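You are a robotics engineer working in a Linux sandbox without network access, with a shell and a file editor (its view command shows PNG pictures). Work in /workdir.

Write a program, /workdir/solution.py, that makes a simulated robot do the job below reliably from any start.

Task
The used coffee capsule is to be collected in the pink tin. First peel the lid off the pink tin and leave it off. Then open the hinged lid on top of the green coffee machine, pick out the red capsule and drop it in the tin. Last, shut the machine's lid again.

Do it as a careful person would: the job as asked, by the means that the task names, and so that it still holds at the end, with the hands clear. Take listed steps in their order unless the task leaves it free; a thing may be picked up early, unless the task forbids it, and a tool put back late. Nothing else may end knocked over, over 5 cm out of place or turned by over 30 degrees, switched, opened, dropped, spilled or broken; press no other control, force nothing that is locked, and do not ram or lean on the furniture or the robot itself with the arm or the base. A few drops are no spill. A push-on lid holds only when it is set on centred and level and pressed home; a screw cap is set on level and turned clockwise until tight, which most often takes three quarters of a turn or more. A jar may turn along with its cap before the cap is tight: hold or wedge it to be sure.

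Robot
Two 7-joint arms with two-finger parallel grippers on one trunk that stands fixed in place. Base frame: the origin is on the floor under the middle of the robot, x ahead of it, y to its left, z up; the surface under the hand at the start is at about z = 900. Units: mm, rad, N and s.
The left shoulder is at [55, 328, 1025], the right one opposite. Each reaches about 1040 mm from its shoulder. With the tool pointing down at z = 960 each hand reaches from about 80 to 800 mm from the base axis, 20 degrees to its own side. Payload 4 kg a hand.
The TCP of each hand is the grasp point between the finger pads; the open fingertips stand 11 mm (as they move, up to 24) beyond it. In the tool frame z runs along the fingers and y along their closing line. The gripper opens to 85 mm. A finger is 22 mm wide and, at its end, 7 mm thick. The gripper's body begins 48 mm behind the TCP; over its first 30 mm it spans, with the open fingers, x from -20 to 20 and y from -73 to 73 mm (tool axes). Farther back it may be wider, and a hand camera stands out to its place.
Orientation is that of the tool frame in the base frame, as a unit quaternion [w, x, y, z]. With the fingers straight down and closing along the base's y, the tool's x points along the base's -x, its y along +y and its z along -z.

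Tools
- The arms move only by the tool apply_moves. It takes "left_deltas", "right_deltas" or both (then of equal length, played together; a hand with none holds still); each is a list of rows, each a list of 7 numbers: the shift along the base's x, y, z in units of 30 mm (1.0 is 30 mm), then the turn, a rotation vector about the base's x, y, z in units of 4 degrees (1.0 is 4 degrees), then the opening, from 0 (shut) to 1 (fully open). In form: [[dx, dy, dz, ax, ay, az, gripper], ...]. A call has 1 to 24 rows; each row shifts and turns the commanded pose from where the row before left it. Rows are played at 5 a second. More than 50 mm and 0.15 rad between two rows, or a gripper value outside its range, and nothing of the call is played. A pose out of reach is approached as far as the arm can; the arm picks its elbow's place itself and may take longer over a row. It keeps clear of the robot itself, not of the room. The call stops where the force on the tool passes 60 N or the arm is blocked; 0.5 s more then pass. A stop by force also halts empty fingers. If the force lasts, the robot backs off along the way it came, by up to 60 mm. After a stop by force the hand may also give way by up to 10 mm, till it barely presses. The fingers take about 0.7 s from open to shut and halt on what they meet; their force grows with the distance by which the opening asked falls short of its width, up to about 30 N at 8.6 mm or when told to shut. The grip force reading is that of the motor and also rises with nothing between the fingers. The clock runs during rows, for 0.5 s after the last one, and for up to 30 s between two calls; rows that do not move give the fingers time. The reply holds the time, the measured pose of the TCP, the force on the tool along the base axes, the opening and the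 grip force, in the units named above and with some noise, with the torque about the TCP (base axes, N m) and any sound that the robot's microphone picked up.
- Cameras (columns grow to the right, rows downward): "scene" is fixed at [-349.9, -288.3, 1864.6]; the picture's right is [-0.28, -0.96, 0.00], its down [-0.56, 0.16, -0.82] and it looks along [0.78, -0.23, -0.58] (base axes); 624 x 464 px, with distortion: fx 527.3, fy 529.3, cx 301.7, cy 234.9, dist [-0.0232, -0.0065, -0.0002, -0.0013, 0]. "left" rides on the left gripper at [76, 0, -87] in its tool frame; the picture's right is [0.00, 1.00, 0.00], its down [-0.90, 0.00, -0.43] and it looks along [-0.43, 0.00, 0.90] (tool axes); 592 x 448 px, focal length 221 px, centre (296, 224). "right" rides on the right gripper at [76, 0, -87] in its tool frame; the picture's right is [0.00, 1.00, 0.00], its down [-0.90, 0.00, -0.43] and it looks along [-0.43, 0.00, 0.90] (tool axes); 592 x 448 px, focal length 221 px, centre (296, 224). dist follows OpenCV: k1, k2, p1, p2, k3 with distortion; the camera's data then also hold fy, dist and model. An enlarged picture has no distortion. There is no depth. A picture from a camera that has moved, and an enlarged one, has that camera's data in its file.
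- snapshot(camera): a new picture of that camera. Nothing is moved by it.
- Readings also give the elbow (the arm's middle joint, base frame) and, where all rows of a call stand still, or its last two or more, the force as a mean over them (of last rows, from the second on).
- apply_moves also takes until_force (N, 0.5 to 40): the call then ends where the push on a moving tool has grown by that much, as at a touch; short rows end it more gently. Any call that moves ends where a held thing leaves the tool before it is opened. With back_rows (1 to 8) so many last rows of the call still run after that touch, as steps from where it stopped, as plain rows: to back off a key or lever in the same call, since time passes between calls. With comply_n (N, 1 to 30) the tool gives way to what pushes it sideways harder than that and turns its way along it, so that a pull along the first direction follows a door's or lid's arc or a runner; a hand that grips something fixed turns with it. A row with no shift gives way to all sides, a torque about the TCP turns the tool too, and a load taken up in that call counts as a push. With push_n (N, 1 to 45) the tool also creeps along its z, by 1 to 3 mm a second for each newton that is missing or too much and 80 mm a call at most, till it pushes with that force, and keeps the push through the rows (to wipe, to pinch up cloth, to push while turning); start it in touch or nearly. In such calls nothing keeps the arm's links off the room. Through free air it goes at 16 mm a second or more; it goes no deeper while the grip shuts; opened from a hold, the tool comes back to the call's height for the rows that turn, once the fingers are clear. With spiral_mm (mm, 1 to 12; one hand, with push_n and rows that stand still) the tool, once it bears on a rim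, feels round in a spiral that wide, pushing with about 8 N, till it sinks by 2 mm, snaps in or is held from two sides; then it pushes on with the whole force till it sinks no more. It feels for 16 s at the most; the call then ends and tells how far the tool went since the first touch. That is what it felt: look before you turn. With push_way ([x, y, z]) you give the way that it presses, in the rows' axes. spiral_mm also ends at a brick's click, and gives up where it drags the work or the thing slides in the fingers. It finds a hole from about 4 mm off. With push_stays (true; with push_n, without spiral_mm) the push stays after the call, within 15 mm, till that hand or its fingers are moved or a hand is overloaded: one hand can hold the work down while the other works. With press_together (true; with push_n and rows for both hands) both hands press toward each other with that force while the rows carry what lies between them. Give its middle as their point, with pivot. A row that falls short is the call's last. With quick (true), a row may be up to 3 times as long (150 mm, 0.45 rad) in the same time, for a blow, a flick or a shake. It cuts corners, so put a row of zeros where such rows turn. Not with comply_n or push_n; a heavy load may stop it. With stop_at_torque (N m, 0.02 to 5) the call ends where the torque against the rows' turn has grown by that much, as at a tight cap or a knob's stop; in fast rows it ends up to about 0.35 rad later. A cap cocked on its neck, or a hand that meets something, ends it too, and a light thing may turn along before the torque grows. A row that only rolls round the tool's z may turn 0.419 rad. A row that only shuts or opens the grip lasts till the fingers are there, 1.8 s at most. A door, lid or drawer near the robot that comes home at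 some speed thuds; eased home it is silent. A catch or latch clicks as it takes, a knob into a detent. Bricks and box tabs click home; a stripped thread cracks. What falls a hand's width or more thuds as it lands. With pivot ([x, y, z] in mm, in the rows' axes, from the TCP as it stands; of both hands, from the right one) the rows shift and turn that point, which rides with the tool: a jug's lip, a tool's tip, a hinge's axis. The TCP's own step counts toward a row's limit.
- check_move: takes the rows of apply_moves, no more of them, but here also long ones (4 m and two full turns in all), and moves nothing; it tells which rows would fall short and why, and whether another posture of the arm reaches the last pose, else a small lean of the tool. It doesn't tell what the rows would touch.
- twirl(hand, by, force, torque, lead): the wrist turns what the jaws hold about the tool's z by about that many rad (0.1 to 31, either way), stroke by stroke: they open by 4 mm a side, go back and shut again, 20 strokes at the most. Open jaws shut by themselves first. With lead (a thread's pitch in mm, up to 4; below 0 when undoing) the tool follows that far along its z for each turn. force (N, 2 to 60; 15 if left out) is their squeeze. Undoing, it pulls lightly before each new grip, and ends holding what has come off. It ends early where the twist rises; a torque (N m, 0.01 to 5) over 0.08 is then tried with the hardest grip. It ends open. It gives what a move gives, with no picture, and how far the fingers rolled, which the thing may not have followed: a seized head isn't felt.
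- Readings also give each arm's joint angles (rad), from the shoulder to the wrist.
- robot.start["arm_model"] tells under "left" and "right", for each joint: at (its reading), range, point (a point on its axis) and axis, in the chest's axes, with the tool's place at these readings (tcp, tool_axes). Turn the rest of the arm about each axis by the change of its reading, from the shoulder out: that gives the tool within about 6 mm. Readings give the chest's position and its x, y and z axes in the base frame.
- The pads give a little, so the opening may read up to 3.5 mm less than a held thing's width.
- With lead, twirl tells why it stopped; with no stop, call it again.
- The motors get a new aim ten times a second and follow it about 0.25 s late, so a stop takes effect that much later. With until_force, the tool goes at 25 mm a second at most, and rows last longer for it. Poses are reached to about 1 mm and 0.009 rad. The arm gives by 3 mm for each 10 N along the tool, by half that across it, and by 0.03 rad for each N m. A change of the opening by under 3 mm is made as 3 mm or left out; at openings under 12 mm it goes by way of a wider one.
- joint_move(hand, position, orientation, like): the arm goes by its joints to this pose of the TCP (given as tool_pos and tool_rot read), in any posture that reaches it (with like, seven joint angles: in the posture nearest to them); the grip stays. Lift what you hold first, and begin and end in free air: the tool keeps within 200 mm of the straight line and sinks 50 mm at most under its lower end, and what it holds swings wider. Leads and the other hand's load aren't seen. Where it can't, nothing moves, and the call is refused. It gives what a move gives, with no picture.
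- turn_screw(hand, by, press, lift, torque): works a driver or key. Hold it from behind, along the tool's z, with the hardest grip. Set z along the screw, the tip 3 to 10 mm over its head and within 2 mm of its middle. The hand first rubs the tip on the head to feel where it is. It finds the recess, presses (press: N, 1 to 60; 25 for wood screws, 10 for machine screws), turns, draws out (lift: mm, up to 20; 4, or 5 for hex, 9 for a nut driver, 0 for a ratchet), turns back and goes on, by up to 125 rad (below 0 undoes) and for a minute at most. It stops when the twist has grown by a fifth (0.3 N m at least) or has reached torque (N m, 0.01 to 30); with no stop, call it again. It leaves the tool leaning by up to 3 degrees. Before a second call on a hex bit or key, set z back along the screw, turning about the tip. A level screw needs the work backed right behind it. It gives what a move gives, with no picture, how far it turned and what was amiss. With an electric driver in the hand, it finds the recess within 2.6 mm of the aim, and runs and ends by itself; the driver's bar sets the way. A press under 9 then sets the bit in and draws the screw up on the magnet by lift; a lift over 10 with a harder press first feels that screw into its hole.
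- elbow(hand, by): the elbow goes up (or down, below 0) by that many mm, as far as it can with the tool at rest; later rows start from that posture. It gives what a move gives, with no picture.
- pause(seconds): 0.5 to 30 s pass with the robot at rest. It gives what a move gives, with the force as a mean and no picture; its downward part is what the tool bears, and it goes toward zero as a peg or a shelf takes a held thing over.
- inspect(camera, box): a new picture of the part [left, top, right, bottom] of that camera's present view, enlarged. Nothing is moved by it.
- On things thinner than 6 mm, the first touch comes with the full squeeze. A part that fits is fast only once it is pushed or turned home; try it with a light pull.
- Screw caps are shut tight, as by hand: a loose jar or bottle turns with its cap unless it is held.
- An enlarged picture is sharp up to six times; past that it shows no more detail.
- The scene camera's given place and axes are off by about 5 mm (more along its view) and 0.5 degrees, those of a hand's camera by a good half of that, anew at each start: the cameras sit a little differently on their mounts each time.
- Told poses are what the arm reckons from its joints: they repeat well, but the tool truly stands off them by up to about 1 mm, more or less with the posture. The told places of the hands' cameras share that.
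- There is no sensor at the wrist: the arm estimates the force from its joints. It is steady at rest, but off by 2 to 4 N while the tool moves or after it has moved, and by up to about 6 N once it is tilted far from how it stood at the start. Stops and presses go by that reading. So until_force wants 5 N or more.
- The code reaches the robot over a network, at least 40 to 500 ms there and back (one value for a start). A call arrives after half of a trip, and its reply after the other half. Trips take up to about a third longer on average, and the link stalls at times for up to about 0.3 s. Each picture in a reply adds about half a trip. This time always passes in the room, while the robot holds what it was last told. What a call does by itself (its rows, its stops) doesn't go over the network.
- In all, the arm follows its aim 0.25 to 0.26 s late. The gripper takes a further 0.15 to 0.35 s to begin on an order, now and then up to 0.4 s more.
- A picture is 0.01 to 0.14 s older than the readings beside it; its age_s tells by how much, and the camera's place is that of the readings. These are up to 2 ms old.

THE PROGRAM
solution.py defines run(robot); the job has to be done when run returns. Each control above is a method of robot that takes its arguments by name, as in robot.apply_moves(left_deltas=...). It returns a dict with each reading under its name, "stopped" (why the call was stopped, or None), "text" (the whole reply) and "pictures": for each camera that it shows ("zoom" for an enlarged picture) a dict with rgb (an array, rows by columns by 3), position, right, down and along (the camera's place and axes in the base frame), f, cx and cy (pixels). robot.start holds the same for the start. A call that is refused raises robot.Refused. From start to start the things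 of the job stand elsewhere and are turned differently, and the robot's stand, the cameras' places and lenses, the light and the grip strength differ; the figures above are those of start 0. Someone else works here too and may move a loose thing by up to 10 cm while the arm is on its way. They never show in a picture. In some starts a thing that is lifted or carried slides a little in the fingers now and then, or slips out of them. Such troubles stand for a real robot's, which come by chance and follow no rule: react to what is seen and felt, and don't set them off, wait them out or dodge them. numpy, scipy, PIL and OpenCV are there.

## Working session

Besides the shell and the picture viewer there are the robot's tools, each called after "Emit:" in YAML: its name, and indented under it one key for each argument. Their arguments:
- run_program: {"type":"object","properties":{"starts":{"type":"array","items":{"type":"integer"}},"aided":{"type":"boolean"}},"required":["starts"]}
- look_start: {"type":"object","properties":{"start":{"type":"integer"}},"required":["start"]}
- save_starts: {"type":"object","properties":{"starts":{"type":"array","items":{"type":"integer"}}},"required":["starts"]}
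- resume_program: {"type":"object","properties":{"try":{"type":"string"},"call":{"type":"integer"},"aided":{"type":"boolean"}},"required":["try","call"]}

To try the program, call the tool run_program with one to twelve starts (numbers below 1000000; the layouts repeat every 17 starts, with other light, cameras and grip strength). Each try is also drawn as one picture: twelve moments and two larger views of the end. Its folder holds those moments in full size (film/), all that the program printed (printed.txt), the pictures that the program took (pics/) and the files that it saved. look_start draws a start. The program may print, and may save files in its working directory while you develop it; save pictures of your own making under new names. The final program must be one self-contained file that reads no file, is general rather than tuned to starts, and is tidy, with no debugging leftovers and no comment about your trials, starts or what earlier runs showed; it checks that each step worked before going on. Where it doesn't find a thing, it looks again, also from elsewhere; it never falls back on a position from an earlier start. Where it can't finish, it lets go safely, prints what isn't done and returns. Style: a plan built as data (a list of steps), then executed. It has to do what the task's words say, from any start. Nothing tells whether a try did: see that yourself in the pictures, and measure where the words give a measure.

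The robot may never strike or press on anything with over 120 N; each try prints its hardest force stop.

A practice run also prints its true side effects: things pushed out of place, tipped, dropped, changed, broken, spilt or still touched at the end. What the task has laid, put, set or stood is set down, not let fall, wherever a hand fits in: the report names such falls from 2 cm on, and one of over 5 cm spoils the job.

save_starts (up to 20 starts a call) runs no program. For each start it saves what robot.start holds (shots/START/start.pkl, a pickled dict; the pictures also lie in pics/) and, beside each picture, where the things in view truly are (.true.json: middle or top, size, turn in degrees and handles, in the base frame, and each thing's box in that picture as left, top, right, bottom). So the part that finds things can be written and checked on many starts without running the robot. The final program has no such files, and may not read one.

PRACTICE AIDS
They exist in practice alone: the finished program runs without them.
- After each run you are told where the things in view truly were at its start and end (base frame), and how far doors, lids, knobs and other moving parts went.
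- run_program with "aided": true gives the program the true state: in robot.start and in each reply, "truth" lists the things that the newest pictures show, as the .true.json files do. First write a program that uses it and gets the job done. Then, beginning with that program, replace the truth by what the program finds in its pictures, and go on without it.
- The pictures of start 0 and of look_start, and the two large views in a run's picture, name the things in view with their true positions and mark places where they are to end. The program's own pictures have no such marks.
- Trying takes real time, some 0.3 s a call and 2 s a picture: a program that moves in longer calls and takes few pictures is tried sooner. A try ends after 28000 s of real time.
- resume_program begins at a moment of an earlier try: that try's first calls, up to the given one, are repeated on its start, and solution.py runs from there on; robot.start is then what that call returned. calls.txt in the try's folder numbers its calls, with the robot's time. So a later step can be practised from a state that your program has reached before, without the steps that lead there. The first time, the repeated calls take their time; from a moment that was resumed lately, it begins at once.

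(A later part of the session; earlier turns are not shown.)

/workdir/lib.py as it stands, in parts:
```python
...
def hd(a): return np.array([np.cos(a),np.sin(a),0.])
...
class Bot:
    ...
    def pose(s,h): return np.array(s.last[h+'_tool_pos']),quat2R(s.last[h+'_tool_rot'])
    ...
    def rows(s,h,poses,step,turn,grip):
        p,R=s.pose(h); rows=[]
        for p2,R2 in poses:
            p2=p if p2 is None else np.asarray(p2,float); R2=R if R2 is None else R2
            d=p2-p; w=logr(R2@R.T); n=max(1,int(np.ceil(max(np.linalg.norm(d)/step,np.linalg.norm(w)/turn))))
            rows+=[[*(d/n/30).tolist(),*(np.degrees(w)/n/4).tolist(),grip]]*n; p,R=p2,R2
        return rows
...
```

View /workdir/v/a.png

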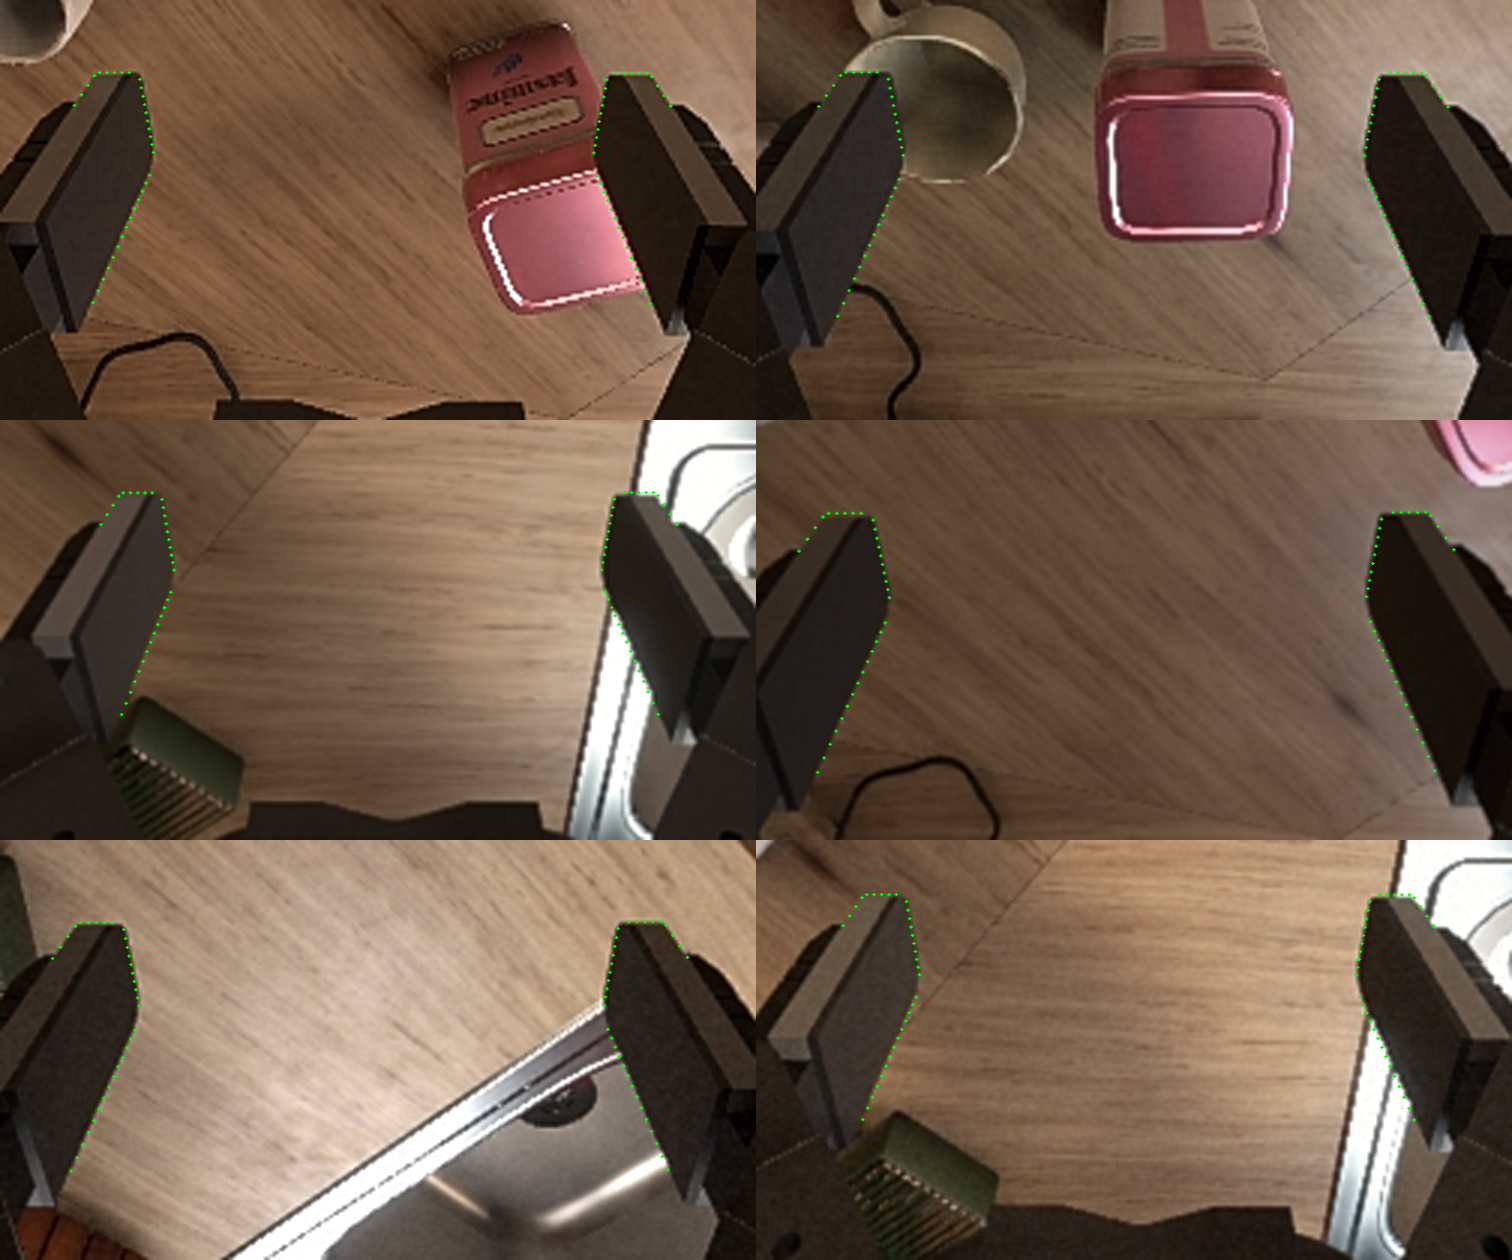

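```bash
cd /workdir; python3 - <<'E'
from lib import *
np.set_printoptions(precision=0,suppress=True)
H=np.array([820,-579,0.]); u=hd(np.radians(133)); v=np.cross(UP,u)
f=lambda x,y:(int(round((np.array([x,y,0])-H)@u)),int(round((np.array([x,y,0])-H)@v)))
for n,p in dict(shelfL=(898,-505),shelfR=(139,-723),corner=(397,-318),edgeR=(-250,-490),edgeL=(397,300),sink1=(462,-188),sink2=(900,-188),towel=(917,-437),frother=(739,-770),block=(953,-283),wallR=(-130,-1080),wall2=(800,-830)).items(): print(n,f(*p))
for p in [(397,-188),(820,-188),(820,-400),(690,-430),(680,-560),(640,-700),(500,-740),(480,-880),(-130,-1050),(-250,-490),(397,-318)]: print(p,f(*p))
E
cat > solution.py <<'E'
import pickle
import numpy as np, cv2
from scipy.spatial.transform import Rotation

UP = np.array([0., 0., 1.])
COUNTER = 900.
TIN_TOP, LID_TOP = COUNTER + 113, COUNTER + 116
WRIST = 310.
HINGE = np.array([0., 0., 1129.]); KNOB = np.array([143.5, 0., 1103.]); SEAT = np.array([49., 0., 1085.])
WORKTOP = np.array([(574, 42), (286, -267), (131, -131), (198, -7), (109, 89), (34, 214), (100, 344), (12, 454), (303, 1016), (795, 722), (479, 131)], np.float32)
rad = np.radians

class Failed(Exception): pass
def unit(v): return np.asarray(v, float) / np.linalg.norm(v)
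def heading(a): return np.array([np.cos(a), np.sin(a), 0.])
def bearing(v): return np.arctan2(v[1], v[0])
def turned(v): return Rotation.from_rotvec(v).as_matrix()
def at_height(p, z): return np.array([p[0], p[1], z], float)
def wrap(a, period=2 * np.pi): return (a + period / 2) % period - period / 2
def attitude(yaw, pitch=0.):
    z = heading(yaw) * np.sin(pitch) - UP * np.cos(pitch)
    x = heading(yaw) * np.cos(pitch) + UP * np.sin(pitch)
    return np.stack([x, np.cross(z, x), z], 1)
def gap(p, a, b):
    p, a, b = p[:2], a[:2], b[:2]
    t = np.clip((p - a) @ (b - a) / max((b - a) @ (b - a), 1e-6), 0, 1)
    return np.linalg.norm(a + t * (b - a) - p)

TRUTH = {}; DATA = []
class Hand:
    def __init__(self, robot, side):
        self.robot, self.side = robot, side
        self.opening = 1.
        self.read(robot.start)
        self.aim = self.pose
        self.shoulder = np.array(robot.start['arm_model'][side]['point'][1]) + robot.start['chest position']
    def read(self, reply):
        w, x, y, z = reply[self.side + '_tool_rot']
        self.pose = np.array(reply[self.side + '_tool_pos']), Rotation.from_quat([x, y, z, w]).as_matrix()
        self.width = reply[self.side + '_gripper_width']
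        self.force = np.array(reply[self.side + '_wrist_force'])
        self.joints = reply[self.side + '_joint angles']
        for t in reply.get('truth', []): TRUTH[t['name']] = t
        print(' ', self.side[0], reply['clock'], self.pose[0], 'F', self.force, 'w', self.width, 'q', self.joints, 'el', reply[self.side + '_elbow'], (reply['stopped'] or '')[:110], reply.get('heard') or '')
    def move(self, *poses, step=30., turn=.1, opening=None, touch=None):
        if opening is not None: self.opening = opening
        rows, (p, R) = [], self.aim
        for q, Q in poses:
            q, Q = (p if q is None else q), (R if Q is None else Q)
            shift, spin = q - p, Rotation.from_matrix(Q @ R.T).as_rotvec()
            n = max(1, int(np.ceil(max(np.linalg.norm(shift) / step, np.linalg.norm(spin) / turn))))
            rows += [[*(shift / n / 30).tolist(), *(np.degrees(spin) / n / 4).tolist(), self.opening]] * n
            p, R = q, Q
        options = {'until_force': touch} if touch else {}
        for i in range(0, len(rows), 24):
            reply = self.robot.apply_moves(**{self.side + '_deltas': rows[i:i + 24]}, **options)
            self.read(reply)
            if reply['stopped']:
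                self.aim = self.pose
                return False
        self.aim = p, R
        return True
    def go(self, p=None, R=None, **kw): return self.move((p, R), **kw)
    def shift(self, d, **kw): return self.go(self.aim[0] + d, **kw)
    def jaws(self, opening):
        self.go(opening=opening); return self.width
    def swing(self, p, R, like):
        x, y, z, w = Rotation.from_matrix(R).as_quat().tolist()
        reply = self.robot.joint_move(hand=self.side, position=p.tolist(), orientation=[w, x, y, z], like=[float(a) for a in like])
        self.read(reply); self.aim = self.pose if reply['stopped'] else (p, R)
    def look(self, tag):
        reply = self.robot.snapshot(camera=self.side)
        for t in reply.get('truth', []): TRUTH[t['name']] = t
        pic = reply['pictures'][self.side]
        DATA.append(dict(tag=tag, pic=pic, pose=self.pose, width=self.width, truth=dict(TRUTH), seen=[t['name'] for t in reply.get('truth', [])]))
        print('  look', tag, [(k, TRUTH[k]['centre'], TRUTH[k].get('tilt', TRUTH[k].get('now'))) for k in ('tea tin', 'lid', ' coffee capsule', 'capsule lid') if k in TRUTH])
        return pic
    def lower(self, z, force=6, step=4):
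        for _ in range(3):
            before = self.pose[0][2]
            if self.go(at_height(self.aim[0], z), step=step, touch=force) or before - self.pose[0][2] < 1.5: break
        return self.pose[0][2]

def true_tin(name='tea tin'):
    t = TRUTH[name]; return at_height(t['centre'], 0), rad(t['yaw'])

class Job:
    def __init__(self, robot):
        self.robot = robot
        self.left, self.right = Hand(robot, 'left'), Hand(robot, 'right')
    def place(self, local): return self.origin + turned(UP * self.yaw) @ np.asarray(local, float)
    def local(self, p): return turned(-UP * self.yaw) @ (p - self.origin)
    def margin(self, p): return cv2.pointPolygonTest(WORKTOP, tuple(map(float, self.local(p)[:2])), True)
    def survey(self):
        r = self.right; b = rad(-45)
        r.swing(at_height(r.shoulder + 430 * heading(b), 1210), attitude(b, rad(60)), [b, -.2, 0, 2, 0, .3, 0])
        r.look('survey')
        m = TRUTH['capsule lid']; self.origin = at_height(m['pivot'], 0); self.yaw = bearing(np.array(m['handles'][0]) - m['pivot'])
        b = bearing(self.place([500, 330, 0]) - r.shoulder)
        r.go(at_height(r.shoulder + 290 * heading(b), 1190), attitude(b, rad(10)))
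        r.look('overview')
    def holdable(self, c, h):
        L, R = self.left.shoulder, self.right.shoulder
        for back in (300, 400):
            w = c - back * heading(h)
            if not 350 < np.linalg.norm((w - L)[:2]) < 675 or min(gap(R, L, w), gap(R, w, c)) < 150: return False
            if abs(wrap(h - bearing(w - L))) > rad(75): return False
        return 190 < np.linalg.norm((c - R)[:2]) < 620 and gap(self.place([120, 0, 0]), w, c) > 170
    def station(self, c, yaw):
        best = None
        for dx in range(-300, 401, 20):
            for dy in range(-300, 401, 20):
                s = c + [dx, dy, 0]
                if (dx or dy) and self.margin(s) < 75: continue
                for k in range(4):
                    for dh in range(-45, 46, 15):
                        h = yaw + k * np.pi / 2 + rad(dh)
                        cost = np.hypot(dx, dy) + abs(dh) * 1.5
                        if (best is None or cost < best[0]) and self.holdable(s, h): best = cost, s, h, h - rad(dh)
        return best
    def lid_spot(self, home, s, h):
        best = None
        for dx in range(-400, 401, 20):
            for dy in range(-400, 401, 20):
                p = s + [dx, dy, 0]
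                if self.margin(p) < 70 or gap(p, s, s - 400 * heading(h)) < 165 or gap(p, s, home) < 160: continue
                if not 220 < np.linalg.norm((p - self.right.shoulder)[:2]) < 620 or self.local(p)[1] > 260: continue
                cost = np.hypot(dx, dy)
                if best is None or cost < best[0]: best = cost, p
        return best[1]
    def peel(self):
        r, l = self.right, self.left
        for attempt in range(5):
            c, yaw = true_tin()
            cost, s, h, h0 = self.station(c, yaw); print('station', cost, s, np.degrees([h, h0]))
            h = wrap(h); h0 = wrap(h0)
            r.go(at_height(c, 1075), attitude(h0)); r.look('tin_mid')
            if np.linalg.norm(true_tin()[0] - c) > 5: continue
            r.go(at_height(c, 1036)); r.look('tin_close')
            if np.linalg.norm(true_tin()[0] - c) > 5: continue
            if r.lower(1013) < 1016 and r.jaws(0) > 78: break
            r.go(at_height(r.aim[0], 1075), opening=1)
        else: raise Failed('lid')
        if cost:
            r.shift(UP * 7, step=3)
            if not r.go(at_height(s, 1020), attitude(h), step=15, turn=.06): raise Failed('carry')
            r.lower(1013)
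        R = attitude(h, rad(68)); grip = at_height(s - 15 * heading(h), 945)
        b = bearing(s - l.shoulder); park = l.pose, l.joints
        l.swing(grip - R[:, 2] * 110 + UP * 30, R, [-b, .8, 0, 1.5, 0, -.4, 0])
        l.go(grip - R[:, 2] * 60); l.look('left')
        l.go(grip, step=6, touch=8); l.jaws(0)
        p, Q = r.aim; edge = at_height(p, TIN_TOP) - Q[:, 1] * 40
        T = turned(-Q[:, 0] * rad(5))
        print('peel', edge + T @ (p - edge) - p)
        r.go(edge + T @ (p - edge), T @ Q, turn=.015)
        r.go(at_height(p, 1043), Q, step=4)
        r.look('peeled')
        spot = self.lid_spot(c, s, h); print('spot', spot)
        if r.go(at_height(spot, 1043), step=20):
            r.go(at_height(spot, 925), step=20); r.lower(910); r.jaws(1); r.shift(UP * 40, step=8)
        r.go(at_height(r.aim[0], 1075), opening=1); r.look('lid_down')
        if cost:
            r.go(at_height(s, 1075)); r.look('open_held'); r.go(at_height(s, 1032)); r.lower(1006); r.jaws(0)
        l.jaws(1); l.go(grip - R[:, 2] * 70, step=10); l.go(grip - R[:, 2] * 110 + UP * 30)
        l.swing(at_height(l.shoulder + 330 * heading(rad(-10)), 1180), attitude(rad(-10), rad(20)), [.2, 0, 0, 1.6, 0, 1.2, 0])
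        if cost:
            r.shift(UP * 7, step=3)
            r.go(at_height(c, 1013), attitude(h0), step=15, turn=.06); r.lower(1002); r.jaws(1); r.shift(UP * 30, step=8); r.go(at_height(r.aim[0], 1075))
        r.look('after_peel')
    def knob(self, angle):
        return self.place(HINGE + turned([0, -rad(angle), 0]) @ (KNOB - HINGE))
    def lid_pose(self):
        return attitude(self.yaw + np.pi, rad(80))
    def open(self):
        r = self.right; R = self.lid_pose(); f = heading(self.yaw)
        r.go(at_height(r.aim[0], 1100))
        r.go(self.place([290, 0, 1180]), attitude(self.yaw + np.pi, rad(55))); r.look('machine_high')
        r.go(self.knob(0) - R[:, 2] * 60, R); r.look('machine_low')
        r.go(self.knob(0) - R[:, 2] * 25, opening=.55, step=15)
        r.go(self.knob(0) - R[:, 2] * 7, step=5, touch=8); r.jaws(0)
        for a0 in (0, 30, 60):
            r.move(*[(self.knob(a) - R[:, 2] * 7, None) for a in np.arange(a0 + 4, a0 + 33, 4)])
        r.jaws(.55); r.shift(-R[:, 2] * 70, step=15); r.look('opened')
    def capsule(self):
        r = self.right; R = attitude(self.yaw + np.pi, rad(84)); f = heading(self.yaw); C = self.place(SEAT)
        r.go(self.place([170, 0, 1200]))
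        r.go(self.place([150, 0, 1112]), R); r.look('capsule')
        r.go(at_height(C + f * 14, 1104), step=12, touch=8)
        z = r.lower(1090, step=2); print('ring', z)
        r.shift(UP * .7); r.jaws(0)
        r.shift(UP * 18, step=4); r.shift(f * 130, step=15); r.look('held')
        c, yaw = true_tin(); h = bearing(c - r.shoulder); h += wrap(yaw - h, np.pi / 2)
        if not r.go(at_height(c, 1085), attitude(h), step=20, turn=.08): r.look('lost'); raise Failed('capsule')
        r.look('open_mid')
        c, yaw = true_tin()
        r.go(at_height(c + heading(h) * 6, 1050), step=15); r.look('open_close')
        r.lower(1012, step=6); r.jaws((r.width + 12) / 85); r.shift(UP * 40, step=10)
        r.go(at_height(c - heading(h) * 70, 1075), opening=1); r.look('dropped')
    def shut(self):
        r = self.right; R = self.lid_pose()
        r.go(at_height(r.aim[0], 1100))
        r.go(self.place([230, 0, 1230]), R); r.look('to_shut')
        r.go(self.knob(92) - R[:, 2] * 70, opening=.55)
        r.go(self.knob(92) - R[:, 2] * 7, step=8, touch=8); r.jaws(0)
        for a0 in (92, 64, 36):
            r.move(*[(self.knob(a) - R[:, 2] * 7, None) for a in np.arange(a0 - 4, a0 - 29, -4)])
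        r.move(*[(self.knob(a) - R[:, 2] * 7, None) for a in np.arange(7, -3, -1)], touch=8)
        r.jaws(.55); r.shift(-R[:, 2] * 80, step=15); r.look('shut')

def run(robot):
    np.set_printoptions(precision=1, suppress=True, linewidth=200)
    job = Job(robot)
    try:
        for step in (job.survey, job.peel, job.open, job.capsule, job.shut):
            print(step.__name__); step()
    finally:
        pickle.dump(DATA, open('data.pkl', 'wb'))
E
```

```text
shelfL (1, -108)
shelfR (359, 596)
corner (479, 131)
edgeR (795, 722)
edgeL (931, -290)
sink1 (530, -5)
sink2 (231, -325)
towel (38, -168)
frother (-84, 190)
block (126, -299)
wallR (281, 1036)
wall2 (-170, 186)
(397, -188) (574, 43)
(820, -188) (286, -267)
(820, -400) (131, -122)
(690, -430) (198, -7)
(680, -560) (109, 89)
(640, -700) (34, 214)
(500, -740) (100, 344)
(480, -880) (12, 454)
(-130, -1050) (303, 1016)
(-250, -490) (795, 722)
(397, -318) (479, 131)
```

Emit:
run_program:
  starts: [16]
  aided: true

```text
start 16: the program ran to its end; ended at 151 s after 78 calls; force stops 0; side effects: none; picture: runs/014_start16/film.png
truly, at the start (base frame, mm): tea tin middle [350.0, -464.0, 956.0], turned 118.0 degrees; capsule lid middle [777.0, -532.0, 1113.0], turned to -0.0 degrees (shut 0.0, open 95.0); lid middle [350.0, -464.0, 1007.0], turned 118.0 degrees; waste knob middle [518.0, 229.0, 908.0], turned to -0.0 degrees (shut 0.0, open 70.0)
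truly, at the end (base frame, mm): tea tin middle [351.0, -464.0, 956.0], turned 118.0 degrees; capsule lid middle [776.0, -532.0, 1113.0], turned to 0.0 degrees (shut 0.0, open 95.0); cup stand middle [739.0, -492.0, 920.0], turned -137.0 degrees; kitchen roll middle [917.0, -437.0, 1040.0], turned -90.0 degrees; coffee machine middle [835.0, -595.0, 1014.0], turned -137.0 degrees; large cup button middle [854.0, -633.0, 1130.0], slid to -0.0 (shut 0.0, open 2.0); small cup button middle [872.0, -616.0, 1130.0], slid to -0.0 (shut 0.0, open 2.0); waste knob middle [518.0, 229.0, 908.0], turned to -0.0 degrees (shut 0.0, open 70.0); charger cord middle [964.0, -504.0, 1079.0]; kitchen roll holder middle [917.0, -437.0, 1064.0], turned -104.0 degrees; slatted wooden block middle [953.0, -283.0, 1031.0], turned -91.0 degrees; lid middle [469.0, -583.0, 909.0], turned 118.0 degrees; frother button middle [716.0, -725.0, 954.0], slid to -0.0 (shut 0.0, open 2.0); small white pot middle [761.0, -562.0, 1445.0], turned -90.0 degrees; frother lid middle [739.0, -770.0, 1080.0], turned -152.0 degrees; water tank middle [912.0, -677.0, 1005.0], turned -137.0 degrees
truly, parts that move: capsule lid turns from 0 (shut) to 95 (open) degrees: -0 at the start, -0 to 94.7 on the way, 0 at the end; waste knob turns from 0 (shut) to 70 (open) degrees: -0 at the start, -0 to -0 on the way, -0 at the end; frother button slides from 0 (shut) to 2 (open) mm: -0 at the start, -0 to -0 on the way, -0 at the end; large cup button slides from 0 (shut) to 2 (open) mm: -0 at the start, -0 to -0 on the way, -0 at the end; small cup button slides from 0 (shut) to 2 (open) mm: -0 at the start, -0 to -0 on the way, -0 at the end; tap spout turns from -15 (shut) to 95 (open) degrees: 0 at the start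, 0 to 0 on the way, 0 at the end
44.0]  
  r 121.0 [ 352.4 -469.6 1052.9] F [2.3 0.9 1.1] w 38.5 q [-0.323, 0.049, 0.136, 1.787, -0.01, 1.311, -0.616] el [78.9, -342.0, 1445.0]  
  r 122.9 [ 317.2 -402.3 1075.1] F [1.6 0.6 0.8] w 85.0 q [-0.237, -0.098, 0.042, 1.857, 0.0, 1.386, -0.801] el [19.0, -326.0, 1444.0]  
  look dropped [('tea tin', [351.0, -464.0, 956.0], 0), ('lid', [469.0, -583.0, 909.0], 0), (' coffee capsule', [343.0, -454.0, 925.0], 45), ('capsule lid', [813.0, -571.0, 1194.0], 94.7)]
shut
  r 124.3 [ 317.  -402.3 1100.8] F [ 1.1  1.  -0.9] w 85.0 q [-0.236, -0.108, 0.042, 1.784, 0.0, 1.468, -0.803] el [14.9, -325.0, 1442.9]  
  r 128.9 [ 661.5 -412.5 1230.6] F [ 1.7  3.5 -0.5] w 85.0 q [0.173, 0.339, -0.225, 1.684, 1.621, 1.196, -1.974] el [197.0, -311.9, 1422.1]  
  look to_shut [('tea tin', [351.0, -464.0, 956.0], 0), ('lid', [469.0, -583.0, 909.0], 0), (' coffee capsule', [343.0, -454.0, 925.0], 45), ('capsule lid', [813.0, -571.0, 1194.0], 94.7)]
  r 131.3 [ 757.  -514.7 1285.8] F [0.7 2.5 1.3] w 46.8 q [-0.045, 0.461, -0.197, 1.307, 1.564, 0.953, -1.667] el [245.9, -344.1, 1401.9]  
  r 134.8 [ 799.1 -559.9 1275.1] F [0.  2.3 2.4] w 46.8 q [-0.11, 0.564, -0.173, 1.173, 1.557, 0.86, -1.618] el [282.0, -359.9, 1381.1]  
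  r 136.9 [ 800.5 -557.9 1275. ] F [3.2 4.9 1.5] w 23.8 q [-0.108, 0.565, -0.173, 1.171, 1.559, 0.857, -1.618] el [282.0, -359.9, 1381.1]  
  r 139.1 [ 755.8 -510.6 1250.3] F [3.5 4.1 3.7] w 23.8 q [-0.019, 0.475, -0.161, 1.407, 1.646, 0.939, -1.817] el [250.8, -338.9, 1400.2]  
  r 141.3 [ 724.3 -476.7 1196.4] F [1.9 6.9 3.2] w 23.8 q [0.037, 0.468, -0.183, 1.607, 1.749, 1.038, -2.044] el [248.9, -329.0, 1401.1]  
  r 143.5 [ 715.  -466.7 1126.5] F [ 5.1  6.8 -0.3] w 23.8 q [0.072, 0.546, -0.168, 1.737, 1.854, 1.1, -2.272] el [278.0, -319.9, 1385.2]  
  r 146.3 [ 716.4 -468.4 1108.8] F [3.8 4.6 2.8] w 23.8 q [0.073, 0.578, -0.161, 1.756, 1.887, 1.112, -2.327] el [288.8, -319.0, 1377.9] stopped in row 10 (right hand): the force on the tool changed by as much as was asked; the commanded pose now  click
  r 148.1 [ 715.3 -470.1 1109.1] F [0.3 2.1 2.6] w 46.8 q [0.072, 0.576, -0.162, 1.747, 1.869, 1.112, -2.311] el [287.9, -319.0, 1378.0]  
  r 150.2 [ 660.9 -412.1 1123. ] F [1.7 1.6 2.6] w 46.8 q [0.19, 0.49, -0.211, 1.859, 1.763, 1.246, -2.316] el [254.0, -298.2, 1397.0]  
  look shut [('tea tin', [351.0, -464.0, 956.0], 0), ('lid', [469.0, -583.0, 909.0], 0), (' coffee capsule', [343.0, -454.0, 925.0], 45), ('capsule lid', [776.0, -532.0, 1113.0], 0.0)]
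```

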